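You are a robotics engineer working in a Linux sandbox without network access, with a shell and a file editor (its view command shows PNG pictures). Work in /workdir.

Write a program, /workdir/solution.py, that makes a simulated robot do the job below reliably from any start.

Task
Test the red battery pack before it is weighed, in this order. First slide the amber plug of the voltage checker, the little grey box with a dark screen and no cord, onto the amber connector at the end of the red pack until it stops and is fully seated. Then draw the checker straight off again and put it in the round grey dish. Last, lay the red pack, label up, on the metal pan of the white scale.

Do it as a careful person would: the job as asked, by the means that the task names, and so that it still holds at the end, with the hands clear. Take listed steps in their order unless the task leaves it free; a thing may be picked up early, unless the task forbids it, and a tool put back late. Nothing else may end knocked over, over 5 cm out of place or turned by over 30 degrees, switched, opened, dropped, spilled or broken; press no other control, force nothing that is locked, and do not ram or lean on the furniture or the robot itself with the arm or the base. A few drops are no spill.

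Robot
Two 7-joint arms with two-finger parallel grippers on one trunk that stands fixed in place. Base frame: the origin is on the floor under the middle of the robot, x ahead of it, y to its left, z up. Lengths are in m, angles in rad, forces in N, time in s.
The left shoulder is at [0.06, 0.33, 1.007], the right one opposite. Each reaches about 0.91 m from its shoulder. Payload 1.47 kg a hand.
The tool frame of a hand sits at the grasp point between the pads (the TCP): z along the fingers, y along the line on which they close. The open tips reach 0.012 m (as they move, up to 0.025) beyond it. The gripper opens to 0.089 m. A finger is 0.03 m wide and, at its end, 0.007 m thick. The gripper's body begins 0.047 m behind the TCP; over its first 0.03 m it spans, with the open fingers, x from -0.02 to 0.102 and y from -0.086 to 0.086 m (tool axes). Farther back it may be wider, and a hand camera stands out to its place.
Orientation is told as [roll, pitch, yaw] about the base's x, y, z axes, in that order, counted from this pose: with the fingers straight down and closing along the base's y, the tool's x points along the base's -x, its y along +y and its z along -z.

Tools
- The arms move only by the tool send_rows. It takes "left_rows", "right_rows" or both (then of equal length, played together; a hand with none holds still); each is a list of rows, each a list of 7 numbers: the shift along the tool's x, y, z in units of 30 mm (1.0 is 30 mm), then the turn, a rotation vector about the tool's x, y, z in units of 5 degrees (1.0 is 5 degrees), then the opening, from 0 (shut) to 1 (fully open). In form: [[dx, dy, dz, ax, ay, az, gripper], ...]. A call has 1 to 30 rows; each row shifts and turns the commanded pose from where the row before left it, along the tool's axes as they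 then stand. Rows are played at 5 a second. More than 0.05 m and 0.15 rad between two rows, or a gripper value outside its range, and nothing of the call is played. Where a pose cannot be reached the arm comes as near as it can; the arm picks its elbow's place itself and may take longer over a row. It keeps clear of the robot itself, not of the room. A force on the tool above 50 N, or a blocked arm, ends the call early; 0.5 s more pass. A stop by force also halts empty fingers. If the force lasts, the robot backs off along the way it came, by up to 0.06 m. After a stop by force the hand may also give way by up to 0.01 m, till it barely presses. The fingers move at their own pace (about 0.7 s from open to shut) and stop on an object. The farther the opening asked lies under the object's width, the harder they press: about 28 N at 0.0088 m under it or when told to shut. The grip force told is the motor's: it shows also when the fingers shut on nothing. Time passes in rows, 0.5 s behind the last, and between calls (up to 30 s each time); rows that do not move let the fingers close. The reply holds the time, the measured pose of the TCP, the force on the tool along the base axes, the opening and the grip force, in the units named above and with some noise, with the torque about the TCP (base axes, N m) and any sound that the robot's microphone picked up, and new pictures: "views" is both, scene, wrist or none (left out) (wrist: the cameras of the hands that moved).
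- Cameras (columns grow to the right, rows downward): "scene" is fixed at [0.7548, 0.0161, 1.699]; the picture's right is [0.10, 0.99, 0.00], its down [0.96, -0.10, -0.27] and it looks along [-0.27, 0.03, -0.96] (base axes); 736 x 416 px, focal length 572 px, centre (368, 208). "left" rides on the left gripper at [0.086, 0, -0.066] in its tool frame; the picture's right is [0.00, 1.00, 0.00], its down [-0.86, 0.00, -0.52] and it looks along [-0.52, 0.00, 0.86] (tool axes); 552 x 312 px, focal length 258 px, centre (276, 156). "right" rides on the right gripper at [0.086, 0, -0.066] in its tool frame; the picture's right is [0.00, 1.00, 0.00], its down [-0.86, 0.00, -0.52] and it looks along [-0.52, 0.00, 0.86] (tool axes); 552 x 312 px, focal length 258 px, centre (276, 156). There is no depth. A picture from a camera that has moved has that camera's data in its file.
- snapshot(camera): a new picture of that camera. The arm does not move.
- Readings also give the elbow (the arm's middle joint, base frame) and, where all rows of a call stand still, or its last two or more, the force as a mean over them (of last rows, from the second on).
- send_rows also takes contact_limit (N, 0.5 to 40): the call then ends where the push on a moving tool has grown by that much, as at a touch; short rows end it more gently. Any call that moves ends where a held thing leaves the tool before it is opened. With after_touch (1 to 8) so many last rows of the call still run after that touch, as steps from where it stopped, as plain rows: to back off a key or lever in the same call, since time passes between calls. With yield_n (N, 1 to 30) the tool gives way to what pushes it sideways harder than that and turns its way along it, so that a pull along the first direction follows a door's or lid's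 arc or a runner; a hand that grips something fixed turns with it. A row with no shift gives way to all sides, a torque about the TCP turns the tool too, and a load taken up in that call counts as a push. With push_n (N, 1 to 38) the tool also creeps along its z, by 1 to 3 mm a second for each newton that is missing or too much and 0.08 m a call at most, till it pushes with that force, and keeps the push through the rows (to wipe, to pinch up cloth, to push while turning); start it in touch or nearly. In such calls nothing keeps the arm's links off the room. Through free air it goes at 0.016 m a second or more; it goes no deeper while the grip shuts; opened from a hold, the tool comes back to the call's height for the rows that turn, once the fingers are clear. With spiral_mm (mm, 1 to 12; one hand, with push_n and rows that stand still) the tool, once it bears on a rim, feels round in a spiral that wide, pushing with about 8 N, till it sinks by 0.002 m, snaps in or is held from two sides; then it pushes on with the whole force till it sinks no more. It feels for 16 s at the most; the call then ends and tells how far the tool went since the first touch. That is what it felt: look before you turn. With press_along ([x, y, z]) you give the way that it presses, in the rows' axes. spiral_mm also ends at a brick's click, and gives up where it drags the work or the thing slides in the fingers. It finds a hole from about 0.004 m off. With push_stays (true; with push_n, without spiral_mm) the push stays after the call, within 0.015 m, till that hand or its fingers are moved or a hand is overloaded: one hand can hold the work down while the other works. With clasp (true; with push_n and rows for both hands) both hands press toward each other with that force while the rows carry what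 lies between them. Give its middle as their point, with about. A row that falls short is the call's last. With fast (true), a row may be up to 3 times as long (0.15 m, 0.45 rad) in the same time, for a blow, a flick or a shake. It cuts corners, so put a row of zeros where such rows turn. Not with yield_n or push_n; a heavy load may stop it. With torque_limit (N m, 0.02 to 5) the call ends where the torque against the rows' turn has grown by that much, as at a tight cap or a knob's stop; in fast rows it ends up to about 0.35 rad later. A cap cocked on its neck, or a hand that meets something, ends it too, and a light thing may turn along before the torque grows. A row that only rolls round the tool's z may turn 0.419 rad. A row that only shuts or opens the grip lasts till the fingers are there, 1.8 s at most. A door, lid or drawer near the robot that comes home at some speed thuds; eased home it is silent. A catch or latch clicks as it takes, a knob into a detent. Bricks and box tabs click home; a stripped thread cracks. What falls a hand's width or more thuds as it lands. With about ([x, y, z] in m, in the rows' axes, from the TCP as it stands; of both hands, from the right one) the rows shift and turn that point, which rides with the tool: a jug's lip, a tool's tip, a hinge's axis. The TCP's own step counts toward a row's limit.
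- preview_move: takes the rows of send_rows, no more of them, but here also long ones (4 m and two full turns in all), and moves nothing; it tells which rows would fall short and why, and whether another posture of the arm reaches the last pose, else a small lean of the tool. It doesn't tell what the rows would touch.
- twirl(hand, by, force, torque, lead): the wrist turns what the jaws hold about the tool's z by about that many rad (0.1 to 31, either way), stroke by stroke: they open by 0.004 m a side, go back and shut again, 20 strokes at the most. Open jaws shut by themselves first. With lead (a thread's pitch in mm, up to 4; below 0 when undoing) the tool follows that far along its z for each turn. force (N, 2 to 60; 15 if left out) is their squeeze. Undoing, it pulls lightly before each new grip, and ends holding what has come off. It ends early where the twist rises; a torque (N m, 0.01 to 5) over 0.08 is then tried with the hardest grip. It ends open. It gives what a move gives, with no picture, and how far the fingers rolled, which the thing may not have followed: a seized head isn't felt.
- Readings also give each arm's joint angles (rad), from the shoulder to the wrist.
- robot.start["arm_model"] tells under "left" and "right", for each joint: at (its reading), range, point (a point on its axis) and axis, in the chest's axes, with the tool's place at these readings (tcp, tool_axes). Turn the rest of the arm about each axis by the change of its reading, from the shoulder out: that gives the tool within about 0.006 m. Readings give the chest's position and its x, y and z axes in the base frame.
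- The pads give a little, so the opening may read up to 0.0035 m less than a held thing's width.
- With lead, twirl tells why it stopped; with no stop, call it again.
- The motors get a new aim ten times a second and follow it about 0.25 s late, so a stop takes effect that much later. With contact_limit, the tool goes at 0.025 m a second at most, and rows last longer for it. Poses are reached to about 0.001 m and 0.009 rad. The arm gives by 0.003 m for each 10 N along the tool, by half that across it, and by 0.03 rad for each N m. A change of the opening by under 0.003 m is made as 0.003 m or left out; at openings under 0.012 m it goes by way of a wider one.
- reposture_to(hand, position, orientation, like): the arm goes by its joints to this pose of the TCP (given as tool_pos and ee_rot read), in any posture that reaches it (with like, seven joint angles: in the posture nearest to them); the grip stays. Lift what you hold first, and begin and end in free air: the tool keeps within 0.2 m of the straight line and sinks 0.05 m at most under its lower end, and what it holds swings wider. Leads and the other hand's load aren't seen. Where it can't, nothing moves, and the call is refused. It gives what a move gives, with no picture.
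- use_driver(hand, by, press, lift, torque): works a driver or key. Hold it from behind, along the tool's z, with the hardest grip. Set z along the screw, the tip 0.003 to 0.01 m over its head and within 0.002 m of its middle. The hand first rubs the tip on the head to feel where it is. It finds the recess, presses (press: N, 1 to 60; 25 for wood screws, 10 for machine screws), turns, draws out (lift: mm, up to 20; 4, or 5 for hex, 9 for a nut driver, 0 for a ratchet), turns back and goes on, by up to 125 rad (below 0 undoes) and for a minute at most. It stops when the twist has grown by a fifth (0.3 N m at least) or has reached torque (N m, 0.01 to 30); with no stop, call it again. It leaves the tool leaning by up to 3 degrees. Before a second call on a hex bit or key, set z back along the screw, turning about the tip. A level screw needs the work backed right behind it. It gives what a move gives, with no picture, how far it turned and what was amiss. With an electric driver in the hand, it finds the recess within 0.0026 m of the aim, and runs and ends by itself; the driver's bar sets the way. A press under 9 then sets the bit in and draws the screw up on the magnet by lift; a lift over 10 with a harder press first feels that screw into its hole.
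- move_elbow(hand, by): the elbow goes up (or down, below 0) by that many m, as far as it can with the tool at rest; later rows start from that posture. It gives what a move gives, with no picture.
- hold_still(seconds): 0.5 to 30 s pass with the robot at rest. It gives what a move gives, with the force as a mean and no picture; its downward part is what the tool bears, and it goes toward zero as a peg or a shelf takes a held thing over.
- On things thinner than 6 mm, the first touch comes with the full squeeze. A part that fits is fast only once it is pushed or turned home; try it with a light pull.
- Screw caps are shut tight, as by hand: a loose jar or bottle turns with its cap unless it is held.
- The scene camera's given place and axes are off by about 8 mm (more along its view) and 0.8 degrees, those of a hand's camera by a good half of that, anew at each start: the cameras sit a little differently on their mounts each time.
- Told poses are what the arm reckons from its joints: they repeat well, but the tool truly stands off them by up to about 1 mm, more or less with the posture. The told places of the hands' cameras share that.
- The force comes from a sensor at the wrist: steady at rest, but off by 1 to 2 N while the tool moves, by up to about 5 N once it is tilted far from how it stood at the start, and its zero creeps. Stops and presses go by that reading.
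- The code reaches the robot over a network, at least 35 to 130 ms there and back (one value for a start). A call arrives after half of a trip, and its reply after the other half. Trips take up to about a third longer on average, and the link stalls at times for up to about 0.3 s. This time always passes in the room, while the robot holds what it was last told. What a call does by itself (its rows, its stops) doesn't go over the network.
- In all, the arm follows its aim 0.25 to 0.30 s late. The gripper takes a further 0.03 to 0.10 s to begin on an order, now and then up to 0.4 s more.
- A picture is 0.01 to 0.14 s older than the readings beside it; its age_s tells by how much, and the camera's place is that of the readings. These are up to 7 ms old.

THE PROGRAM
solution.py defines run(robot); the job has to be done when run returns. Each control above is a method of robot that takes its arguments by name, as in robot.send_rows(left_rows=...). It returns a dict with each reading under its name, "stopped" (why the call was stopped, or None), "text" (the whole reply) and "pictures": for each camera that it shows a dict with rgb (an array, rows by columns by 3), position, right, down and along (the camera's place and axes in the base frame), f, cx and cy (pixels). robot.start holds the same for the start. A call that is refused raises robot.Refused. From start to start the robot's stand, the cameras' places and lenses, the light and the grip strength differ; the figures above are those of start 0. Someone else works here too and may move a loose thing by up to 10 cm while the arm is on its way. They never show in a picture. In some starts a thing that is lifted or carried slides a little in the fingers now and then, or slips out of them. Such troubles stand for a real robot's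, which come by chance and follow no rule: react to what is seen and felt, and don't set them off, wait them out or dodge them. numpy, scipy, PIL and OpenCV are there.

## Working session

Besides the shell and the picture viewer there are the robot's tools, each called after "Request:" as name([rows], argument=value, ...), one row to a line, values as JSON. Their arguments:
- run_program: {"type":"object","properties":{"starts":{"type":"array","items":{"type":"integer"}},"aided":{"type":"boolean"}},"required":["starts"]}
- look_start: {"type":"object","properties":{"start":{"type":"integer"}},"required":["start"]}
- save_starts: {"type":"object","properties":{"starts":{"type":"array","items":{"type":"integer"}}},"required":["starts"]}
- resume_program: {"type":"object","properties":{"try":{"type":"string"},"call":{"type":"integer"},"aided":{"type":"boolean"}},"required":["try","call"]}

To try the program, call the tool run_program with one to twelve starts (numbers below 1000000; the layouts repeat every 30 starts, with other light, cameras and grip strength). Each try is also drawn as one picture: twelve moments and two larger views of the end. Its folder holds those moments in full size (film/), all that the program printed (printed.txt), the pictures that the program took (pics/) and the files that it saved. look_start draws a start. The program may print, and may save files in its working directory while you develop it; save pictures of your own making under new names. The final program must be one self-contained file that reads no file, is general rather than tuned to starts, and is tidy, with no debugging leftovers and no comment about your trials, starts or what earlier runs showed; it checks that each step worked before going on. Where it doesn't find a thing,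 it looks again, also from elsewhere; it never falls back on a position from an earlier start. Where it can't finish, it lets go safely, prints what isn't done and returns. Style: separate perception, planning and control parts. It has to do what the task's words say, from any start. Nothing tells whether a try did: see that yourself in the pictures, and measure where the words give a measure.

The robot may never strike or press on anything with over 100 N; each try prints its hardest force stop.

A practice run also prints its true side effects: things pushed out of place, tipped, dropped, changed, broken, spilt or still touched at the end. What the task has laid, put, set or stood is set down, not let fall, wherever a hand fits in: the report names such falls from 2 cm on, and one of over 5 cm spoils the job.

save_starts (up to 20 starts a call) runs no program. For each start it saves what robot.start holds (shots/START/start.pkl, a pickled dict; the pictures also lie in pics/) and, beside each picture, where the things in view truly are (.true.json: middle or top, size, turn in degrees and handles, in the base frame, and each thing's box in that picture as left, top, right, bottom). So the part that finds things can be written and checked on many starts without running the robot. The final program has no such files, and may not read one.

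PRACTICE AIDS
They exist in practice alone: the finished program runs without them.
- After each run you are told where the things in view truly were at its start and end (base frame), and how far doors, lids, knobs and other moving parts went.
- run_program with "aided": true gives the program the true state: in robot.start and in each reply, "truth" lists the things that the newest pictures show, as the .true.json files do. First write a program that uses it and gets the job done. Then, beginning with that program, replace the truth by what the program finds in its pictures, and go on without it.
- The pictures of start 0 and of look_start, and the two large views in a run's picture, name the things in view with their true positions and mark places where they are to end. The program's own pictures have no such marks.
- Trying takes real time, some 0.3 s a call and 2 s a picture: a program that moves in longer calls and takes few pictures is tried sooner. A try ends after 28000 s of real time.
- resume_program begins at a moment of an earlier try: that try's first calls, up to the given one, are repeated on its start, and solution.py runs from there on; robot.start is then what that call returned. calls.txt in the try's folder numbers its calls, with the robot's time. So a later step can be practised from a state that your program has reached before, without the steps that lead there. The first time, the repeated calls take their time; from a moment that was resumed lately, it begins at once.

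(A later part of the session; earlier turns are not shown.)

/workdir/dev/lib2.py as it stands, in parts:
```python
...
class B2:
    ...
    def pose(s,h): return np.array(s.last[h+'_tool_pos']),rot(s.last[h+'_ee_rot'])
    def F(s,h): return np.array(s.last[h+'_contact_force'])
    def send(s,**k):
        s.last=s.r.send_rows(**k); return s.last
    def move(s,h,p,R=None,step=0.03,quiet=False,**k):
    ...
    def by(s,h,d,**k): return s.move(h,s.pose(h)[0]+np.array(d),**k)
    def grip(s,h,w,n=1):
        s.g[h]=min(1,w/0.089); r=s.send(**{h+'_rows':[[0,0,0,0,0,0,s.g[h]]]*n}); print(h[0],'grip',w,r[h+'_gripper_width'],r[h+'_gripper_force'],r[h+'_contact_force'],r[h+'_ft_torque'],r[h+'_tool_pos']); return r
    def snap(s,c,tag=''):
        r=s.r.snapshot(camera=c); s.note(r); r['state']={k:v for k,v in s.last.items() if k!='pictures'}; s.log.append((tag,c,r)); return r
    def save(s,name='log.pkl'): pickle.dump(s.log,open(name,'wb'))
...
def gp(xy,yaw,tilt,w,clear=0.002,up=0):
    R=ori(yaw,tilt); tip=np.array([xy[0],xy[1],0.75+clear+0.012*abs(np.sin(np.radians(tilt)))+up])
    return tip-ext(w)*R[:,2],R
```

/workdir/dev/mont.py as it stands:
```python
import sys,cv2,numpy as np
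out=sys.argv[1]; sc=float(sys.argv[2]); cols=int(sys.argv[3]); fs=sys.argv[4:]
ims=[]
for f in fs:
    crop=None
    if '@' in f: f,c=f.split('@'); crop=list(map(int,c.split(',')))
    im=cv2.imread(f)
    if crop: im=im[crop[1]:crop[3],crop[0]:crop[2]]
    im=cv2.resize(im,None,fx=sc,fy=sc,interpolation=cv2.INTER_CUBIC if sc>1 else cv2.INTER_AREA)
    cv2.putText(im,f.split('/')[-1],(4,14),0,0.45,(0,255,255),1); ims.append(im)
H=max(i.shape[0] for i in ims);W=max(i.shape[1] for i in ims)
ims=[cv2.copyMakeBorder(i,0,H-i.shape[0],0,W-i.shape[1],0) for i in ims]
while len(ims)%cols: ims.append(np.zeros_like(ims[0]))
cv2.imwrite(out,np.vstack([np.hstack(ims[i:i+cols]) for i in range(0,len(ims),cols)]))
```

View /workdir/v/a.png

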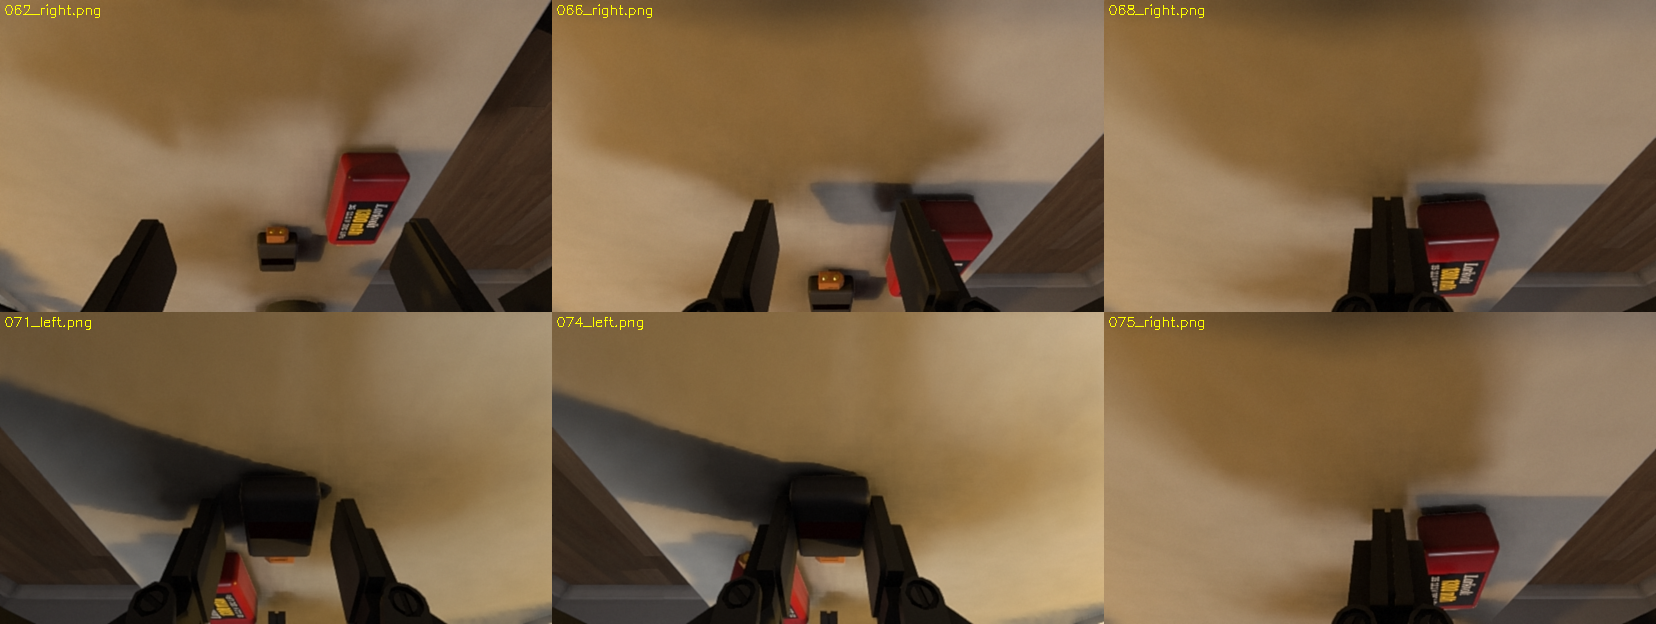

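```bash
cd /workdir; tail -14 runs/006_start3/calls.txt; cat > solution.py <<'E'
exec(open('/workdir/dev/lib2.py').read())
P,C='red battery pack','voltage checker'
def run(robot):
    b=B2(robot)
    x0,y0=0.62,0.03
    def where(h,n,yaw,tilt,off):
        b.snap('scene');b.snap(h)
        for _ in range(4):
            c=np.array(b.truth[n]['centre'])[:2]; d=(b.truth[n]['yaw']+90)%180-90
            b.move(h,*gp(c+off,yaw+d,tilt,0.033,up=0.03)); b.snap(h,n);b.snap('scene');print(b.truth[n])
            if np.linalg.norm(np.array(b.truth[n]['centre'])[:2]-c)<0.002: return c+off,yaw+d
    b.by('left',[0,0.05,0.03])
    for h,n,off,dst,psi in(('right',P,[0,-0.0055],[x0,y0-0.047],90),('left',C,[0,0.005],[x0,y0+0.034+0.02],-90)):
        c,yaw=where(h,n,psi,12,np.array(off))
        b.grip(h,0.06)
        b.move(h,*gp(c,yaw,12,0.033),step=0.01,contact_limit=5); b.snap(h,n)
        b.grip(h,0.0);b.snap(h,'held')
        b.by(h,[0,0,0.01],step=0.005)
        b.move(h,*gp(dst,psi,12,0.033,up=0.01),step=0.015)
        b.by(h,[0,0,-0.02],step=0.002,contact_limit=3);b.grip(h,0.045);b.snap(h,n)
        b.move(h,*gp(dst,psi,12,0.033,clear=0.0015),step=0.002)
        b.grip(h,0.0);b.snap(h,'held')
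    b.snap('right');b.snap('left');b.snap('scene');print(b.truth[P],b.truth[C])
    b.by('left',[0,0,0.004],step=0.002)
    b.snap('right');b.snap('left')
    b.by('left',[0,-0.016,0],step=0.002,contact_limit=4)
    b.snap('right');b.snap('left');print(b.truth[P],b.truth[C])
    b.save()
E
```

```text
54 58.0 s send_rows
55 58.0 s snapshot
56 59.2 s send_rows
57 61.5 s send_rows
58 61.6 s snapshot
59 62.8 s send_rows
60 62.8 s snapshot
61 64.0 s send_rows
62 66.2 s send_rows
63 66.3 s snapshot
64 67.5 s send_rows
65 67.5 s snapshot
66 67.6 s snapshot
67 67.6 s snapshot
```

Request:
resume_program(try="006_start3", call=55, aided=true)

```text
start 3: the program ran to its end; ended at 91 s after 46 calls; force stops 0; side effects: pack red is still touched; volt checker is still touched; picture: runs/007_start3/film.png
truly, at the start (base frame, m): red battery pack middle [0.711, 0.0, 0.76], turned -90.0 degrees; voltage checker middle [0.621, 0.17, 0.756], turned -90.0 degrees; grey parts dish middle [0.59, 0.27, 0.76], turned -90.0 degrees; scale pan top [0.664, -0.21, 0.78], turned -90.0 degrees; scale power button middle [0.572, -0.165, 0.772], slid to -0.0 (shut 0.0, open 0.002); tare button middle [0.572, -0.255, 0.772], slid to -0.0 (shut 0.0, open 0.002); bench scale middle [0.64, -0.21, 0.761], turned -90.0 degrees; scale pan middle [0.664, -0.21, 0.778], slid to 0.0001 (shut -0.001, open 0.004)
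truly, at the end (base frame, m): red battery pack middle [0.62, -0.012, 0.761], turned 180.0 degrees; voltage checker middle [0.62, 0.061, 0.761], turned -180.0 degrees; grey parts dish middle [0.59, 0.27, 0.76], turned -90.0 degrees; scale pan top [0.664, -0.21, 0.78], turned -90.0 degrees; bench scale middle [0.64, -0.21, 0.761], turned -90.0 degrees; scale pan middle [0.664, -0.21, 0.778], slid to 0.0001 (shut -0.001, open 0.004); spare radio receiver middle [0.92, -0.094, 0.763], turned -63.0 degrees; five-wire signal lead middle [0.907, -0.156, 0.757], turned -90.0 degrees; motor bell middle [0.936, -0.12, 0.925], turned to 0.0 degrees (shut 0.0, open 360.0); red propeller nut middle [0.936, -0.12, 0.947], turned -90.0 degrees; four-wire signal lead middle [0.957, -0.219, 0.758], turned -90.0 degrees; black battery lead middle [1.015, 0.067, 0.783]; red battery lead middle [1.017, 0.063, 0.785]; tied jumper wire bundle middle [0.997, -0.256, 0.758], turned -90.0 degrees
truly, parts that move: scale power button slides from 0 (shut) to 2 (open) mm: -0 at the start, -0 to -0 on the way, -0 at the end; tare button slides from 0 (shut) to 2 (open) mm: -0 at the start, -0 to -0 on the way, -0 at the end; scale pan slides from -1 (shut) to 4 (open) mm: 0.1 at the start, 0.1 to 0.1 on the way, 0.1 at the end; motor bell turns from 0 (shut) to 360 (open) degrees: 0 at the start, 0 to 0 on the way, 0 at the end; pliers handle turns from 0 (shut) to 35 (open) degrees: -0 at the start, -0 to -0 on the way, -0 at the end
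1, -0.2, 0.3] [0.02, 0.07, 0.02] [0.559, 0.0225, 0.7795]
r -> [0.559  0.0225 0.7895] err [-0.4  0.  -0.2] 0.0  t 66.2 F [0.1, -0.2, -1.2] w 0.034 
r -> [ 0.62   -0.0222  0.789 ] err [-0.1  0.4 -0.2] 0.4  t 68.0 F [0.1, 0.0, -0.8] w 0.034 
r -> [ 0.6199 -0.0218  0.7688] err [ 0.9 -0.1 11. ] 0.1 stopped in row 8 (right hand): the force on the tool changed t 70.2 F [0.5, -0.2, 0.2] w 0.034 
r grip 0.045 0.0453 0.0 [0.2, -0.3, 0.4] [0.01, 0.04, 0.01] [0.6208, -0.0219, 0.7799]
r -> [ 0.62   -0.0222  0.7785] err [-0.1 -0.5  0.4] 0.1  t 72.1 F [0.4, -0.1, -0.3] w 0.0453 
r grip 0.0 0.034 27.5 [0.1, -0.3, 0.4] [0.03, 0.03, 0.02] [0.6194, -0.0226, 0.7785]
l -> [0.611  0.1062 0.809 ] err [0.4 0.2 0.1] 0.2  t 75.2 F [0.4, -0.5, 0.1] w 0.0888 
{'name': 'voltage checker', 'centre': [0.611, 0.096, 0.756], 'size': [0.032, 0.013, 0.058], 'yaw': -180.0, 'tilt': 90, 'foot_top_z': [0.75, 0.763]}
l grip 0.06 0.06 0.1 [0.3, -0.2, -0.2] [0.01, 0.04, -0.02] [0.6109, 0.1065, 0.8087]
l -> [0.611  0.1062 0.779 ] err [-0.1 -0.1  0.3] 0.2  t 78.5 F [0.2, 0.1, -0.1] w 0.06 
l grip 0.0 0.032 27.7 [0.0, 0.1, -0.3] [-0.03, -0.01, -0.01] [0.6106, 0.1056, 0.7795]
l -> [0.6106 0.1056 0.7895] err [0.7 0.2 0. ] 0.0  t 81.5 F [0.1, -0.3, -0.7] w 0.032 
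l -> [0.62   0.0892 0.789 ] err [-0.5  0.1  0.3] 0.2  t 82.5 F [0.1, 0.3, -0.2] w 0.032 
l -> [0.6195 0.0893 0.7693] err [-0.1 -0.3 10.8] 0.0 stopped in row 7 (left hand): the force on the tool changed  t 84.5 F [0.5, -0.1, 0.3] w 0.032 
l grip 0.045 0.0449 0.1 [0.3, 0.0, 0.0] [0.0, 0.04, -0.01] [0.6193, 0.089, 0.78]
l -> [0.62   0.0892 0.7785] err [1.1 0.1 0.5] 0.2  t 86.3 F [0.5, -0.3, -0.1] w 0.0449 
l grip 0.0 0.032 28.1 [0.1, 0.1, -0.1] [-0.02, 0.01, -0.01] [0.6206, 0.0891, 0.7785]
{'name': 'red battery pack', 'centre': [0.619, -0.012, 0.76], 'size': [0.034, 0.021, 0.083], 'yaw': -180.0, 'tilt': 90, 'foot_top_z': [0.75, 0.771]} {'name': 'voltage checker', 'centre': [0.621, 0.078, 0.757], 'size': [0.032, 0.013, 0.058], 'yaw': -179.0, 'tilt': 90, 'foot_top_z': [0.751, 0.764]}
l -> [0.6206 0.0891 0.7825] err [-0.3  0.   0.2] 0.0  t 88.8 F [0.2, 0.2, -0.8] w 0.032 
l -> [0.6203 0.0731 0.7827] err [-0.4 -0.2 -0.7] 0.2  t 91.1 F [-1.3, 0.2, -0.8] w 0.032 
{'name': 'red battery pack', 'centre': [0.62, -0.012, 0.761], 'size': [0.034, 0.021, 0.083], 'yaw': 180.0, 'tilt': 90, 'foot_top_z': [0.75, 0.771]} {'name': 'voltage checker', 'centre': [0.62, 0.061, 0.761], 'size': [0.032, 0.013, 0.058], 'yaw': -180.0, 'tilt': 90, 'foot_top_z': [0.754, 0.768]}
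```

```bash
cd /workdir; tail -3 runs/007_start3/calls.txt; cd runs/007_start3/pics; python3 /workdir/dev/mont.py /workdir/v/a.png 2.2 2 $(ls *.png | tail -4 | sed 's/$/@126,132,426,312/'); cd /workdir; cat > solution.py <<'E'
exec(open('/workdir/dev/lib2.py').read())
P,C='red battery pack','voltage checker'
def run(robot):
    b=B2(robot); b.g={'left':0,'right':0}
    def rel(h,d,**k):
        R=b.pose(h)[1]; r=b.send(**{h+'_rows':[[*map(float,R.T@np.array(d)/0.03),0,0,0,b.g[h]]]},**k)
        L,Rr=b.pose('left')[0],b.pose('right')[0]
        print('L-R',np.round((L-Rr)*1e3,1),'L',L,'FL',b.F('left'),'FR',b.F('right'),'T',r['left_ft_torque'],r['left_ee_rot'],r['stopped'],r.get('sound'),r['text'].split('\n')[-1][:100] if 'chest axes' not in r['text'].split('\n')[-1] else '')
        return r
    b.snap('right')
    for i in range(30):
        rel('left',[0,-0.001,0])
        if i%4==3: b.snap('right');b.snap('left');print(b.truth[P]['centre'],b.truth[C]['centre'])
        if abs(b.F('left')[1])>30: break
    b.snap('right');b.snap('left');print(b.truth[P]['centre'],b.truth[C]['centre'])
    for i in range(16):
        rel('left',[0,0.002,0])
    b.snap('right');b.snap('left');print(b.truth[P]['centre'],b.truth[C]['centre'])
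    b.save()
E
```

```text
99 91.1 s send_rows
100 91.1 s snapshot
101 91.2 s snapshot
```

View /workdir/v/a.png

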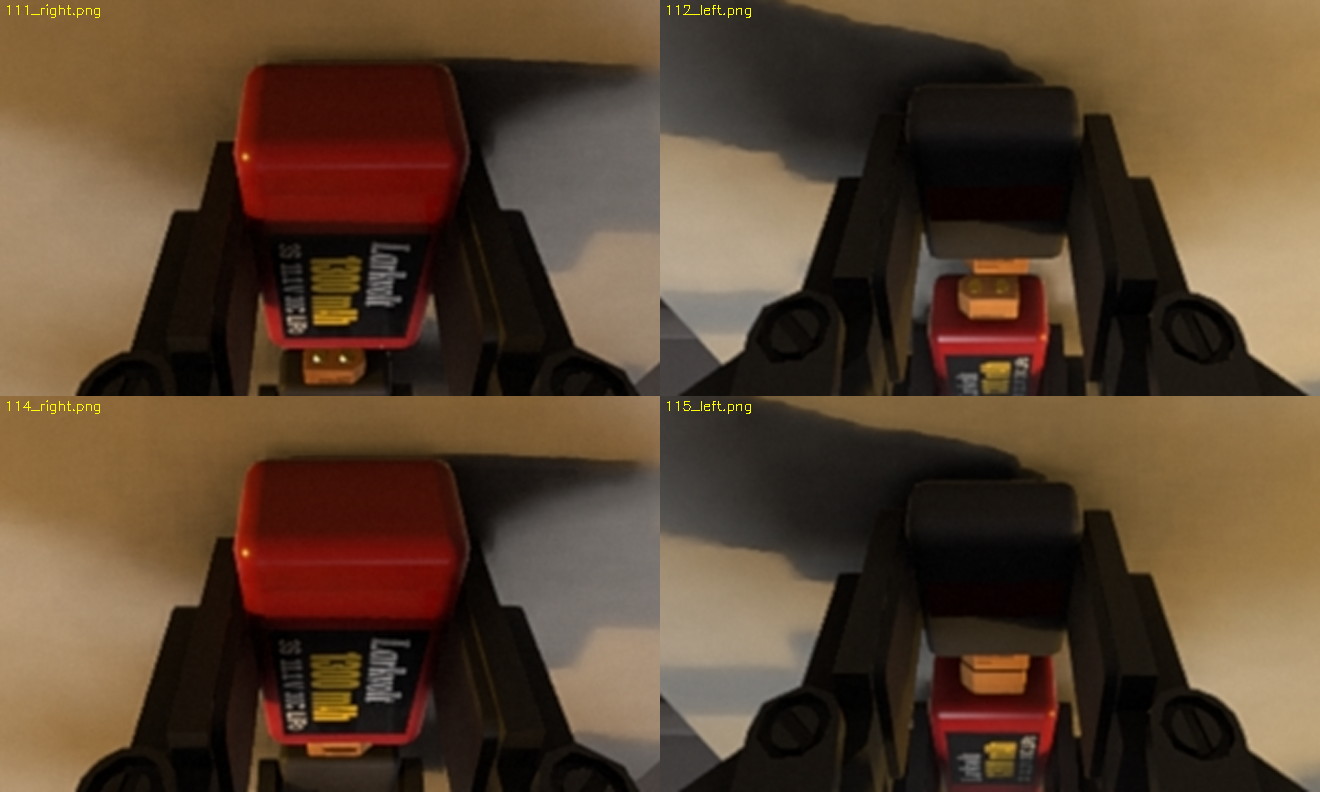

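Request:
resume_program(try="007_start3", call=99, aided=true)

```text
start 3: the program ran to its end; ended at 129 s after 65 calls; force stops 0; side effects: pack red is still touched; volt checker is still touched; picture: runs/008_start3/film.png
truly, at the start (base frame, m): red battery pack middle [0.711, 0.0, 0.76], turned -90.0 degrees; voltage checker middle [0.621, 0.17, 0.756], turned -90.0 degrees; grey parts dish middle [0.59, 0.27, 0.76], turned -90.0 degrees; scale pan top [0.664, -0.21, 0.78], turned -90.0 degrees; scale power button middle [0.572, -0.165, 0.772], slid to -0.0 (shut 0.0, open 0.002); tare button middle [0.572, -0.255, 0.772], slid to -0.0 (shut 0.0, open 0.002); bench scale middle [0.64, -0.21, 0.761], turned -90.0 degrees; scale pan middle [0.664, -0.21, 0.778], slid to 0.0001 (shut -0.001, open 0.004)
truly, at the end (base frame, m): red battery pack middle [0.619, -0.01, 0.761], turned 180.0 degrees; voltage checker middle [0.62, 0.061, 0.761], turned 180.0 degrees; grey parts dish middle [0.59, 0.27, 0.76], turned -90.0 degrees; scale pan top [0.664, -0.21, 0.78], turned -90.0 degrees; bench scale middle [0.64, -0.21, 0.761], turned -90.0 degrees; scale pan middle [0.664, -0.21, 0.778], slid to 0.0001 (shut -0.001, open 0.004); spare radio receiver middle [0.92, -0.094, 0.763], turned -63.0 degrees; five-wire signal lead middle [0.907, -0.156, 0.757], turned -90.0 degrees; motor bell middle [0.936, -0.12, 0.925], turned to 0.0 degrees (shut 0.0, open 360.0); red propeller nut middle [0.936, -0.12, 0.947], turned -90.0 degrees; four-wire signal lead middle [0.957, -0.219, 0.758], turned -90.0 degrees; black battery lead middle [1.015, 0.067, 0.783]; red battery lead middle [1.017, 0.063, 0.785]; tied jumper wire bundle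 middle [0.997, -0.256, 0.758], turned -90.0 degrees
truly, parts that move: scale power button slides from 0 (shut) to 2 (open) mm: -0 at the start, -0 to -0 on the way, -0 at the end; tare button slides from 0 (shut) to 2 (open) mm: -0 at the start, -0 to -0 on the way, -0 at the end; scale pan slides from -1 (shut) to 4 (open) mm: 0.1 at the start, 0.1 to 0.1 on the way, 0.1 at the end; motor bell turns from 0 (shut) to 360 (open) degrees: 0 at the start, 0 to 0 on the way, 0 at the end
-R [ 0.  93.4  3.7] L [0.624  0.0574 0.7819] FL [-1.9 18.   0.7] FR [  1.6 -16.6   2.6] T [0.06, 0.1, -0.31] [0.0, -0.194, -1.567] None None 
[0.624, -0.025, 0.76] [0.624, 0.046, 0.761]
L-R [-0.2 93.4  3.5] L [0.6237 0.0575 0.7818] FL [-0.3 15.7  0.3] FR [  1.2 -16.6   2.9] T [0.11, 0.1, -0.27] [0.002, -0.196, -1.566] None None 
L-R [-0.4 93.3  3.5] L [0.6233 0.0584 0.782 ] FL [-0.4 14.2 -0.1] FR [  1.2 -16.    2.8] T [0.09, 0.1, -0.26] [0.0, -0.196, -1.566] None None 
L-R [ 0.  92.9  3.6] L [0.6232 0.0592 0.782 ] FL [-0.7 13.3 -0.4] FR [  0.9 -14.5   2.8] T [0.13, 0.09, -0.17] [0.0, -0.196, -1.566] None None 
L-R [-0.2 93.5  3.3] L [0.6224 0.0607 0.7816] FL [-0.9 13.  -0.3] FR [  0.9 -13.3   2.7] T [-0.2, 0.1, -0.36] [0.0, -0.201, -1.569] None None 
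L-R [ 0.  93.5  3.3] L [0.6226 0.0612 0.7816] FL [-1.5 12.   0.1] FR [  1.8 -12.5   1.8] T [-0.14, 0.11, -0.31] [0.0, -0.201, -1.571] None None 
L-R [-0.4 93.4  3.4] L [0.6219 0.0627 0.7818] FL [-1.1 10.1 -0.3] FR [  0.9 -10.8   2.3] T [-0.04, 0.07, -0.21] [0.0, -0.201, -1.569] None None 
L-R [ 0.  93.3  3.3] L [0.6222 0.0633 0.7817] FL [-1.2  8.6 -0.9] FR [ 1.5 -9.5  1.5] T [0.09, 0.07, -0.13] [0.0, -0.201, -1.571] None None 
L-R [-0.5 93.2  3.3] L [0.6214 0.0643 0.7816] FL [-1.1  7.8 -0.7] FR [ 1.3 -8.6  1.5] T [0.01, 0.08, -0.21] [0.0, -0.201, -1.571] None None 
L-R [-0.2 93.3  3.4] L [0.621  0.0657 0.7818] FL [-1.1  6.4 -1.1] FR [ 1.3 -7.1  1.4] T [0.09, 0.07, -0.13] [0.0, -0.201, -1.571] None None 
L-R [-0.4 93.3  3.4] L [0.6207 0.0669 0.7817] FL [-0.9  5.  -1.2] FR [ 1.1 -5.7  1.2] T [0.14, 0.07, -0.08] [0.0, -0.201, -1.569] None None 
L-R [-0.2 93.   3.6] L [0.6203 0.0677 0.782 ] FL [-1.1  3.9 -1.3] FR [ 1.4 -4.6  0.8] T [0.16, 0.07, -0.08] [0.0, -0.201, -1.571] None None 
L-R [-0.4 93.3  3.8] L [0.6203 0.0686 0.7821] FL [-1.5  2.9 -1.7] FR [ 1.7 -3.4  0.4] T [0.18, 0.06, -0.08] [0.0, -0.201, -1.571] None None 
L-R [-0.4 93.3  3.5] L [0.6198 0.0698 0.7821] FL [-1.3  1.9 -1.8] FR [ 1.8 -2.2  0.2] T [0.21, 0.08, -0.07] [0.0, -0.199, -1.571] None None 
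L-R [-0.1 93.2  3.8] L [0.6201 0.0707 0.7825] FL [-1.5  0.3 -2.2] FR [ 2.4 -0.6  0.5] T [0.36, 0.11, -0.09] [0.0, -0.199, -1.572] None None 
L-R [-0.2 93.2  3.6] L [0.6196 0.0716 0.7821] FL [-1.8 -1.8 -1.8] FR [ 2.7  1.5 -0.2] T [0.42, 0.14, -0.05] [0.0, -0.201, -1.572] None None 
L-R [-0.2 93.5  3.6] L [0.6192 0.0729 0.7821] FL [-2.1 -2.3 -1.4] FR [2.5 2.3 0.2] T [0.05, 0.1, -0.11] [0.0, -0.202, -1.574] None None 
[0.619, -0.01, 0.761] [0.62, 0.061, 0.761]
```

```bash
cd /workdir; cut -c1-200 runs/008_start3/printed.txt
```

```text
L-R [-0.2 95.1  3.8] L [0.6199 0.0723 0.7822] FL [-1.3  1.1 -1.9] FR [ 1.5 -1.1  0.2] T [0.01, 0.05, -0.07] [0.0, -0.206, -1.573] None None 
L-R [-0.1 95.1  3.8] L [0.6198 0.0716 0.7821] FL [-1.3  2.4 -1.1] FR [ 1.4 -2.3  0.1] T [0.01, 0.07, -0.09] [0.0, -0.206, -1.573] None None 
L-R [-0.1 95.1  3.8] L [0.6199 0.0715 0.7822] FL [-1.1  2.7 -1.7] FR [ 1.6 -2.7  0.3] T [0.05, 0.06, -0.08] [0.0, -0.204, -1.573] None None 
L-R [ 0.2 94.6  3.5] L [0.6206 0.0702 0.7819] FL [-1.7  3.6 -0.7] FR [ 1.7 -3.5  0.5] T [0.04, 0.04, -0.11] [0.0, -0.204, -1.573] None None 
[0.62, -0.013, 0.76] [0.621, 0.059, 0.761]
L-R [ 0.2 94.5  3.5] L [0.6206 0.0701 0.7819] FL [-1.7  3.3 -0.9] FR [ 1.7 -3.5  0.5] T [0.06, 0.03, -0.1] [0.0, -0.204, -1.573] None None 
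L-R [ 0.  94.6  3.8] L [0.6205 0.0696 0.7821] FL [-1.2  4.2 -1.5] FR [ 1.5 -4.3  0.6] T [0.09, 0.05, -0.09] [0.0, -0.202, -1.571] None None 
L-R [ 0.  94.6  3.9] L [0.6205 0.0694 0.7822] FL [-0.9  4.6 -1.5] FR [ 1.2 -4.6  0.8] T [0.1, 0.09, -0.1] [0.0, -0.202, -1.571] None None 
L-R [ 0.  94.6  4. ] L [0.621  0.0687 0.7823] FL [-1.5  5.5 -1.3] FR [ 1.4 -5.4  0.9] T [0.09, 0.03, -0.1] [0.0, -0.201, -1.571] None None 
[0.621, -0.015, 0.761] [0.621, 0.057, 0.761]
L-R [ 0.  94.6  4. ] L [0.621  0.0687 0.7823] FL [-1.5  5.4 -1.2] FR [ 1.3 -5.3  0.8] T [0.11, 0.03, -0.09] [0.0, -0.201, -1.571] None None 
L-R [-0.4 94.6  3.8] L [0.6208 0.0682 0.7822] FL [-1.4  6.3 -1.2] FR [ 1.2 -6.1  1. ] T [0.13, 0.01, -0.09] [0.0, -0.201, -1.569] None None 
L-R [-0.2 94.7  3.9] L [0.6209 0.0679 0.7822] FL [-1.3  6.8 -0.9] FR [ 1.2 -6.4  0.8] T [0.11, 0.04, -0.1] [0.0, -0.201, -1.569] None None 
L-R [-0.3 94.8  3.8] L [0.6215 0.067  0.7822] FL [-1.6  7.5 -0.9] FR [ 1.4 -7.2  1.1] T [0.13, 0.04, -0.11] [0.0, -0.199, -1.569] None None 
[0.621, -0.017, 0.761] [0.622, 0.055, 0.761]
L-R [-0.4 94.9  3.8] L [0.6214 0.067  0.7822] FL [-1.   7.6 -1. ] FR [ 1.6 -7.2  1.3] T [0.13, 0.05, -0.1] [0.0, -0.199, -1.567] None None 
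L-R [ 0.  95.   3.8] L [0.6215 0.0664 0.782 ] FL [-1.3  8.4 -0.6] FR [ 1.3 -8.1  1.4] T [0.15, 0.04, -0.11] [0.0, -0.199, -1.567] None None 
L-R [ 0.2 94.9  3.8] L [0.6218 0.066  0.782 ] FL [-1.4  9.  -0.6] FR [ 1.4 -8.5  1.7] T [0.12, 0.07, -0.12] [0.0, -0.197, -1.567] None None 
L-R [ 0.4 94.4  3.6] L [0.6221 0.0651 0.7822] FL [-1.1  9.7 -0.1] FR [ 1.3 -9.1  1.7] T [0.18, 0.05, -0.09] [0.0, -0.197, -1.565] None None 
[0.622, -0.018, 0.761] [0.622, 0.054, 0.761]
L-R [ 0.4 94.5  3.6] L [0.6222 0.0649 0.7822] FL [-1.3  9.8 -0.5] FR [ 1.2 -9.1  1.7] T [0.19, 0.05, -0.1] [0.0, -0.195, -1.565] None None 
L-R [ 0.2 94.2  3.8] L [0.6225 0.0639 0.782 ] FL [-1.2 10.7 -0.1] FR [  1.2 -10.1   1.9] T [0.2, 0.09, -0.1] [0.0, -0.196, -1.564] None None 
L-R [ 0.3 94.2  3.7] L [0.6229 0.0634 0.7819] FL [-1.6 11.4  0.2] FR [  1.7 -10.6   1.9] T [0.19, 0.09, -0.12] [0.0, -0.196, -1.564] None None 
L-R [ 0.1 94.   3.4] L [0.6228 0.0627 0.7819] FL [-1.3 12.   0.1] FR [  1.4 -11.2   2.2] T [0.24, 0.08, -0.1] [0.0, -0.194, -1.564] None None 
[0.623, -0.02, 0.761] [0.623, 0.051, 0.761]
L-R [ 0.1 93.9  3.4] L [0.6229 0.0623 0.7819] FL [-1.4 12.3  0.4] FR [  1.4 -11.6   2.3] T [0.26, 0.09, -0.1] [0.0, -0.194, -1.564] None None 
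L-R [ 0.  94.1  3.4] L [0.6231 0.0619 0.782 ] FL [-0.6 13.2  0.4] FR [  1.2 -12.2   2.4] T [0.27, 0.12, -0.08] [0.0, -0.192, -1.562] None None 
L-R [ 0.  94.   3.4] L [0.6231 0.0617 0.782 ] FL [-0.7 13.4  0.5] FR [  1.1 -12.3   2.6] T [0.28, 0.11, -0.08] [0.0, -0.192, -1.562] None None 
L-R [ 0.4 93.6  3.4] L [0.6234 0.0607 0.7818] FL [-1.  14.3  0.5] FR [  1.1 -13.2   2.8] T [0.28, 0.08, -0.08] [0.0, -0.19, -1.562] None None 
[0.623, -0.022, 0.761] [0.624, 0.05, 0.761]
L-R [ 0.5 93.6  3.2] L [0.6236 0.0603 0.7817] FL [-1.4 14.9  0.5] FR [  1.2 -13.5   2.9] T [0.28, 0.08, -0.09] [0.0, -0.19, -1.562] None None 
L-R [ 0.4 93.6  3.2] L [0.6237 0.06   0.782 ] FL [-0.8 15.4  0.6] FR [  1.1 -14.2   3.1] T [0.31, 0.1, -0.07] [0.002, -0.188, -1.56] None None 
L-R [ 0.3 93.5  3.2] L [0.6237 0.0597 0.782 ] FL [-1.2 15.9  0.7] FR [  1.1 -14.3   3.2] T [0.31, 0.08, -0.07] [0.002, -0.188, -1.56] None None 
L-R [ 0.  93.3  3.5] L [0.6239 0.058  0.7819] FL [-1.2 16.3  0.5] FR [  1.8 -16.    2.5] T [0.11, 0.1, -0.23] [0.0, -0.196, -1.567] None None heard: snap
[0.624, -0.024, 0.761] [0.624, 0.047, 0.761]
L-R [-0.1 93.3  3.7] L [0.6238 0.0579 0.782 ] FL [-0.8 17.2  0.5] FR [  1.5 -16.1   2.6] T [0.14, 0.1, -0.22] [0.0, -0.194, -1.566] None None 
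L-R [ 0.  93.4  3.7] L [0.624  0.0574 0.7819] FL [-1.9 18.   0.7] FR [  1.6 -16.6   2.6] T [0.06, 0.1, -0.31] [0.0, -0.194, -1.567] None None 
[0.624, -0.025, 0.76] [0.624, 0.046, 0.761]
L-R [-0.2 93.4  3.5] L [0.6237 0.0575 0.7818] FL [-0.3 15.7  0.3] FR [  1.2 -16.6   2.9] T [0.11, 0.1, -0.27] [0.002, -0.196, -1.566] None None 
L-R [-0.4 93.3  3.5] L [0.6233 0.0584 0.782 ] FL [-0.4 14.2 -0.1] FR [  1.2 -16.    2.8] T [0.09, 0.1, -0.26] [0.0, -0.196, -1.566] None None 
L-R [ 0.  92.9  3.6] L [0.6232 0.0592 0.782 ] FL [-0.7 13.3 -0.4] FR [  0.9 -14.5   2.8] T [0.13, 0.09, -0.17] [0.0, -0.196, -1.566] None None 
L-R [-0.2 93.5  3.3] L [0.6224 0.0607 0.7816] FL [-0.9 13.  -0.3] FR [  0.9 -13.3   2.7] T [-0.2, 0.1, -0.36] [0.0, -0.201, -1.569] None None 
L-R [ 0.  93.5  3.3] L [0.6226 0.0612 0.7816] FL [-1.5 12.   0.1] FR [  1.8 -12.5   1.8] T [-0.14, 0.11, -0.31] [0.0, -0.201, -1.571] None None 
L-R [-0.4 93.4  3.4] L [0.6219 0.0627 0.7818] FL [-1.1 10.1 -0.3] FR [  0.9 -10.8   2.3] T [-0.04, 0.07, -0.21] [0.0, -0.201, -1.569] None None 
L-R [ 0.  93.3  3.3] L [0.6222 0.0633 0.7817] FL [-1.2  8.6 -0.9] FR [ 1.5 -9.5  1.5] T [0.09, 0.07, -0.13] [0.0, -0.201, -1.571] None None 
L-R [-0.5 93.2  3.3] L [0.6214 0.0643 0.7816] FL [-1.1  7.8 -0.7] FR [ 1.3 -8.6  1.5] T [0.01, 0.08, -0.21] [0.0, -0.201, -1.571] None None 
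L-R [-0.2 93.3  3.4] L [0.621  0.0657 0.7818] FL [-1.1  6.4 -1.1] FR [ 1.3 -7.1  1.4] T [0.09, 0.07, -0.13] [0.0, -0.201, -1.571] None None 
L-R [-0.4 93.3  3.4] L [0.6207 0.0669 0.7817] FL [-0.9  5.  -1.2] FR [ 1.1 -5.7  1.2] T [0.14, 0.07, -0.08] [0.0, -0.201, -1.569] None None 
L-R [-0.2 93.   3.6] L [0.6203 0.0677 0.782 ] FL [-1.1  3.9 -1.3] FR [ 1.4 -4.6  0.8] T [0.16, 0.07, -0.08] [0.0, -0.201, -1.571] None None 
L-R [-0.4 93.3  3.8] L [0.6203 0.0686 0.7821] FL [-1.5  2.9 -1.7] FR [ 1.7 -3.4  0.4] T [0.18, 0.06, -0.08] [0.0, -0.201, -1.571] None None 
L-R [-0.4 93.3  3.5] L [0.6198 0.0698 0.7821] FL [-1.3  1.9 -1.8] FR [ 1.8 -2.2  0.2] T [0.21, 0.08, -0.07] [0.0, -0.199, -1.571] None None 
L-R [-0.1 93.2  3.8] L [0.6201 0.0707 0.7825] FL [-1.5  0.3 -2.2] FR [ 2.4 -0.6  0.5] T [0.36, 0.11, -0.09] [0.0, -0.199, -1.572] None None 
L-R [-0.2 93.2  3.6] L [0.6196 0.0716 0.7821] FL [-1.8 -1.8 -1.8] FR [ 2.7  1.5 -0.2] T [0.42, 0.14, -0.05] [0.0, -0.201, -1.572] None None 
L-R [-0.2 93.5  3.6] L [0.6192 0.0729 0.7821] FL [-2.1 -2.3 -1.4] FR [2.5 2.3 0.2] T [0.05, 0.1, -0.11] [0.0, -0.202, -1.574] None None 
[0.619, -0.01, 0.761] [0.62, 0.061, 0.761]
```

```bash
cd /workdir; cat >> dev/lib2.py <<'E'
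P,C='red battery pack','voltage checker'
def rel(b,h,d,n=1,**k):
    R=b.pose(h)[1]; r=b.send(**{h+'_rows':[[*map(float,R.T@np.array(d)/0.03/n),0,0,0,b.g[h]]]*n},**k)
    L,Rr=b.pose('left')[0],b.pose('right')[0]
    print('L-R',np.round((L-Rr)*1e3,1),'Ly',L[1],'FL',b.F('left'),'FR',b.F('right'),(r['stopped'] or '')[:20],r.get('heard',''),r['t'])
    return r
E
cat > solution.py <<'E'
exec(open('/workdir/dev/lib2.py').read())
def run(robot):
    b=B2(robot); b.g={'left':0,'right':0}
    for i in range(14):
        r=rel(b,'left',[0,-0.004,0],n=2)
        if 'snap' in r['text']: print([k for k in r if 'left' not in k and 'right' not in k])
        if abs(b.F('left')[1])>26: break
    b.snap('right');b.snap('left');print(b.truth[P]['centre'],b.truth[C]['centre'])
    rel(b,'left',[0,0.042,0],n=10);b.snap('right');b.snap('left')
    for i in range(12):
        rel(b,'left',[0,0.004,0],n=2)
    b.snap('right');b.snap('left');print(b.truth[P]['centre'],b.truth[C]['centre'])
    b.save()
E
```

```text
(no output)
```

Request:
resume_program(try="007_start3", call=99, aided=true)

```text
start 3: the program ran to its end; ended at 117 s after 30 calls; force stops 0; side effects: pack red is still touched; volt checker is still touched; picture: runs/009_start3/film.png
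truly, at the start (base frame, m): red battery pack middle [0.711, 0.0, 0.76], turned -90.0 degrees; voltage checker middle [0.621, 0.17, 0.756], turned -90.0 degrees; grey parts dish middle [0.59, 0.27, 0.76], turned -90.0 degrees; scale pan top [0.664, -0.21, 0.78], turned -90.0 degrees; scale power button middle [0.572, -0.165, 0.772], slid to -0.0 (shut 0.0, open 0.002); tare button middle [0.572, -0.255, 0.772], slid to -0.0 (shut 0.0, open 0.002); bench scale middle [0.64, -0.21, 0.761], turned -90.0 degrees; scale pan middle [0.664, -0.21, 0.778], slid to 0.0001 (shut -0.001, open 0.004)
truly, at the end (base frame, m): red battery pack middle [0.619, -0.012, 0.761], turned 180.0 degrees; voltage checker middle [0.621, 0.108, 0.761], turned 180.0 degrees; grey parts dish middle [0.59, 0.27, 0.76], turned -90.0 degrees; scale pan top [0.664, -0.21, 0.78], turned -90.0 degrees; bench scale middle [0.64, -0.21, 0.761], turned -90.0 degrees; scale pan middle [0.664, -0.21, 0.778], slid to 0.0001 (shut -0.001, open 0.004); spare radio receiver middle [0.92, -0.094, 0.763], turned -63.0 degrees; five-wire signal lead middle [0.907, -0.156, 0.757], turned -90.0 degrees; motor bell middle [0.936, -0.12, 0.925], turned to 0.0 degrees (shut 0.0, open 360.0); red propeller nut middle [0.936, -0.12, 0.947], turned -90.0 degrees; four-wire signal lead middle [0.957, -0.219, 0.758], turned -90.0 degrees; black battery lead middle [1.015, 0.067, 0.783]; red battery lead middle [1.017, 0.063, 0.785]; tied jumper wire bundle middle [0.997, -0.256, 0.758], turned -90.0 degrees
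truly, parts that move: scale power button slides from 0 (shut) to 2 (open) mm: -0 at the start, -0 to -0 on the way, -0 at the end; tare button slides from 0 (shut) to 2 (open) mm: -0 at the start, -0 to -0 on the way, -0 at the end; scale pan slides from -1 (shut) to 4 (open) mm: 0.1 at the start, 0.1 to 0.1 on the way, 0.1 at the end; motor bell turns from 0 (shut) to 360 (open) degrees: 0 at the start, 0 to 0 on the way, 0 at the end
L-R [-0.2 94.8  3.8] Ly 0.0705 FL [-1.3  2.3 -0.8] FR [ 1.7 -2.4  0.3]   92.1
L-R [-0.1 94.8  3.8] Ly 0.0688 FL [-1.1  4.6 -1. ] FR [ 1.1 -4.6  0.8]   93.1
L-R [-0.3 94.6  3.8] Ly 0.0672 FL [-1.2  6.6 -0.5] FR [ 1.1 -6.5  1.2]   94.1
L-R [ 0.  94.4  3.7] Ly 0.0649 FL [-1.   9.  -0.1] FR [ 1.1 -8.3  1.6]   95.1
L-R [-0.4 93.3  3.7] Ly 0.062 FL [-0.6 10.7 -0.7] FR [  1.5 -10.7   1.2]  snap 96.1
['stopped', 'text', 't', 'chest position', 'chest axes', 'heard', 'truth', 'pictures']
L-R [-0.2 93.5  3.2] Ly 0.0605 FL [-1.2 14.2  0.4] FR [  1.2 -13.    2.2]   97.1
L-R [-0.4 93.4  3.4] Ly 0.0584 FL [-1.6 16.9  0.9] FR [  1.1 -15.4   2.6]   98.1
L-R [-0.2 93.3  3.5] Ly 0.056 FL [-1.6 19.1  1.2] FR [  1.3 -17.7   2.8]   99.1
L-R [-0.2 93.1  3.2] Ly 0.0542 FL [-2.  21.3  1.3] FR [  1.3 -19.5   3.3]   100.1
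L-R [ 0.1 92.7  3.3] Ly 0.0521 FL [-2.1 23.2  2.5] FR [  1.7 -21.3   3.5]   101.1
L-R [ 0.4 92.8  3.5] Ly 0.05 FL [-2.5 26.4  3.5] FR [  1.2 -23.7   3.8]   102.1
[0.626, -0.032, 0.76] [0.626, 0.039, 0.76]
L-R [-0.2 92.5  3.6] Ly 0.0699 FL [-1.6  0.6 -1.8] FR [ 2.2 -0.7  0.1]   104.8
L-R [ 0.  92.7  3.4] Ly 0.0721 FL [-2.4 -2.  -1.3] FR [2.5 1.4 0.2]   105.9
L-R [-0.1 92.8  3.5] Ly 0.0739 FL [-1.9 -4.4 -1.3] FR [2.4 3.9 0.2]   106.9
L-R [ 0.2 93.   3.5] Ly 0.0758 FL [-2.2 -6.5 -1.1] FR [2.8 6.  0.1]   107.9
L-R [ 0.1 93.   3.4] Ly 0.0779 FL [-2.3 -8.8 -0.6] FR [3.1 8.2 0.3]   108.9
L-R [  2.  111.4   4. ] Ly 0.0902 FL [ 0.5  0.3 -0.5] FR [-0.1  0.   1.4]  pop 110.1
L-R [  1.7 117.2   3.7] Ly 0.0946 FL [ 0.4 -0.1 -0.6] FR [0.1 0.1 0.2]   111.1
L-R [  1.3 120.5   3.6] Ly 0.0979 FL [ 0.  -0.1 -0.5] FR [ 0.1 -0.1  0.3]   112.1
L-R [  0.7 125.    3. ] Ly 0.1024 FL [ 0.3 -0.3 -0.5] FR [ 0.  -0.1  0.4]   113.1
L-R [  0.9 128.7   3.4] Ly 0.1061 FL [ 0.5  0.2 -0.3] FR [0.  0.  0.3]   114.1
L-R [  1.1 132.9   3.2] Ly 0.1103 FL [ 0.1 -0.1 -0.6] FR [ 0.1 -0.3  0.2]   115.1
L-R [  0.5 137.3   3.8] Ly 0.1147 FL [ 0.3  0.1 -0.4] FR [ 0.2 -0.3  0.3]   116.1
L-R [  0.9 141.6   3.4] Ly 0.119 FL [ 0.2 -0.1 -0.8] FR [-0.1 -0.2  0.1]   117.1
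[0.619, -0.012, 0.761] [0.621, 0.108, 0.761]
```

```bash
cd /workdir; cat > solution.py <<'E'
exec(open('/workdir/dev/lib2.py').read())
def run(robot):
    b=B2(robot); b.g={'left':0,'right':0}
    pl,R=b.pose('left')
    rel(b,'left',[0,0.015,0],n=5)
    pr=b.pose('right')[0]; print('pr',pr)
    for dx,dz in[(0,0),(1,0),(2,0),(3,0),(4,0),(-1,0),(-2,0),(-3,0),(-4,0),(0,1),(0,2),(0,3),(0,-1),(0,-2),(0,-3)]:
        pr=b.pose('right')[0]
        tgt=pr+np.array([-0.0002+dx*1e-3,0.108,0.0036+dz*1e-3])
        for _ in range(3):
            b.move('left',tgt,R,quiet=True)
            if np.abs(b.pose('left')[0]-tgt).max()<0.00025:break
        print('== offset',dx,dz,np.round((b.pose('left')[0]-pr)*1e3,1))
        b.snap('left',f'{dx} {dz}');b.snap('right',f'{dx} {dz}')
        rel(b,'left',[0,-0.03,0],n=15,contact_limit=4)
        b.snap('left',f't {dx} {dz}')
        r=rel(b,'left',[0,-0.03,0],n=15,contact_limit=15)
        b.snap('left',f's {dx} {dz}')
        for i in range(3):
            r=rel(b,'left',[0,0.03,0],n=10)
            if (b.pose('left')[0]-b.pose('right')[0])[1]>0.104:break
    b.save()
E
```

```text
(no output)
```

Request:
resume_program(try="007_start3", call=99, aided=true)

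```text
start 3: the program ran to its end; ended at 260 s after 148 calls; force stops 0; side effects: bench scale was pushed out of place; pack red is still touched; volt checker is still touched; picture: runs/010_start3/film.png
truly, at the start (base frame, m): red battery pack middle [0.711, 0.0, 0.76], turned -90.0 degrees; voltage checker middle [0.621, 0.17, 0.756], turned -90.0 degrees; grey parts dish middle [0.59, 0.27, 0.76], turned -90.0 degrees; scale pan top [0.664, -0.21, 0.78], turned -90.0 degrees; scale power button middle [0.572, -0.165, 0.772], slid to -0.0 (shut 0.0, open 0.002); tare button middle [0.572, -0.255, 0.772], slid to -0.0 (shut 0.0, open 0.002); bench scale middle [0.64, -0.21, 0.761], turned -90.0 degrees; scale pan middle [0.664, -0.21, 0.778], slid to 0.0001 (shut -0.001, open 0.004)
truly, at the end (base frame, m): red battery pack middle [0.67, -0.192, 0.763], turned 170.0 degrees; voltage checker middle [0.667, -0.097, 0.762], turned 180.0 degrees; grey parts dish middle [0.59, 0.27, 0.76], turned -90.0 degrees; scale power button middle [0.575, -0.243, 0.772], slid to -0.0 (shut 0.0, open 0.002); scale pan middle [0.657, -0.304, 0.778], slid to 0.0001 (shut -0.001, open 0.004); bench scale middle [0.634, -0.3, 0.761], turned -100.0 degrees; five-wire signal lead middle [0.907, -0.156, 0.757], turned -90.0 degrees; spare radio receiver middle [0.92, -0.094, 0.763], turned -63.0 degrees; four-wire signal lead middle [0.957, -0.219, 0.758], turned -90.0 degrees; motor bell middle [0.936, -0.12, 0.925], turned to 0.0 degrees (shut 0.0, open 360.0); red propeller nut middle [0.936, -0.12, 0.947], turned -90.0 degrees; tied jumper wire bundle middle [0.997, -0.256, 0.758], turned -90.0 degrees; iron cord middle [0.9, -0.463, 0.754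]; red battery lead middle [1.017, 0.063, 0.785]; black battery lead middle [1.015, 0.067, 0.783]; soldering iron middle [1.07, -0.238, 0.763], turned -136.0 degrees
truly, parts that move: scale power button slides from 0 (shut) to 2 (open) mm: -0 at the start, -0 to -0 on the way, -0 at the end; tare button slides from 0 (shut) to 2 (open) mm: -0 at the start, -0 to -0 on the way, -0 at the end; scale pan slides from -1 (shut) to 4 (open) mm: 0.1 at the start, 0.1 to 0.1 on the way, 0.1 at the end; motor bell turns from 0 (shut) to 360 (open) degrees: 0 at the start, 0 to 0 on the way, 0 at the end
71.5
== offset -3 0 [ -3.5 107.9   3.3]
L-R [-2.7 92.1  3.7] Ly -0.0302 FL [ 0.5  0.8 -0.4] FR [-0.1 -1.  -0.3] stopped in row 12 (l  177.0
L-R [-2.8 91.7  3.1] Ly -0.0419 FL [ 0.5  0.7 -0.9] FR [-0.4 -1.2  0. ] stopped in row 13 (l  180.2
L-R [ -2.8 121.5   3.1] Ly -0.0116 FL [ 0.2  0.1 -0.6] FR [-0.2 -0.1 -0.2]   182.9
== offset -4 0 [ -4.5 107.9   3.1]
L-R [-4.1 92.7  3.7] Ly -0.0421 FL [ 0.4  0.3 -0.6] FR [-0.1 -0.7 -0.2] stopped in row 12 (l  188.3
L-R [-3.7 92.   3.4] Ly -0.053 FL [ 0.3  0.7 -0.6] FR [-0.2 -0.6  0.2] stopped in row 13 (l  191.4
L-R [ -3.8 121.5   3.6] Ly -0.0237 FL [ 0.3 -0.5 -0.7] FR [-0.4 -0.1  0.3]   194.1
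== offset 0 1 [ -1.  107.8   4.1]
L-R [-0.7 91.9  3.5] Ly -0.0549 FL [-0.1  0.7 -0.7] FR [ 0.2 -0.8  0. ] stopped in row 12 (l  199.6
L-R [ 0.  91.3  3.4] Ly -0.0664 FL [ 0.1  1.4 -0.6] FR [ 0.  -1.4  0.3] stopped in row 13 (l  202.8
L-R [  0.7 120.9   2.8] Ly -0.0368 FL [ 0.3  0.  -0.5] FR [-0.2  0.   0.1]   205.4
== offset 0 2 [ -0.3 108.4   5.4]
L-R [ 0.  91.6  5.9] Ly -0.0674 FL [ 0.3  1.  -1. ] FR [ 0.1 -1.   0.2] stopped in row 12 (l  210.8
L-R [ 0.3 90.9  5.4] Ly -0.08 FL [ 0.2  0.8 -0.8] FR [-0.3 -1.1 -0.1] stopped in row 14 (l  214.2
L-R [  0.3 121.1   5.9] Ly -0.0499 FL [ 0.3 -0.3 -0.7] FR [-0.2  0.2  0.2]   216.8
== offset 0 3 [ -0.7 108.3   7. ]
L-R [-0.6 85.2  6.8] Ly -0.0871 FL [ 0.1  1.1 -0.7] FR [ 0.1 -0.6  0. ] stopped in row 14 (l  222.8
L-R [ 1.1 82.7  7.6] Ly -0.1016 FL [ 0.7  1.2 -0.5] FR [-0.6 -1.1  0.2] stopped in row 12 (l  225.8
L-R [  1.4 112.4   8.1] Ly -0.0718 FL [ 0.4 -0.4 -0.7] FR [ 0.2  0.  -0.5]   228.5
== offset 0 -1 [ -0.5 108.4   2.6]
L-R [-0.3 92.1  2.2] Ly -0.0941 FL [ 0.4  1.2 -0.5] FR [ 0.3 -1.  -0.2] stopped in row 11 (l  233.8
L-R [ 0.2 91.2  3.2] Ly -0.1056 FL [ 0.3  1.2 -0.8] FR [-0.1 -1.2  0. ] stopped in row 12 (l  236.8
L-R [  0.3 121.1   4. ] Ly -0.0759 FL [ 0.2 -0.1 -0.6] FR [ 0.3  0.  -0.1]   239.5
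== offset 0 -2 [ -0.3 108.4   1.2]
L-R [ 0.2 91.5  1. ] Ly -0.1068 FL [ 0.4  0.8 -0.6] FR [ 0.2 -0.9  0.1] stopped in row 12 (l  245.0
L-R [-0.2 91.2  0.7] Ly -0.1146 FL [ 1.8  9.7 -0.2] FR [-0.8 -8.6  1.5]   247.6
L-R [ -3.1 106.4   1.7] Ly -0.0921 FL [ 0.3  0.2 -0.4] FR [0.2 0.1 0.1]   250.3
== offset 0 -3 [ -0.7 107.7   0. ]
L-R [-0.5 91.5 -0.4] Ly -0.1097 FL [ 0.6  1.1 -0.4] FR [ 0.  -0.9  0. ] stopped in row 13 (l  255.8
L-R [-0.7 91.5  0.6] Ly -0.1126 FL [ 1.2  4.1 -0.5] FR [-0.7 -3.8  0.7]   257.3
L-R [ -2.2 115.4   0.1] Ly -0.0854 FL [ 0.2 -0.1 -0.2] FR [ 0.3 -0.1 -0.3]   260.0
```

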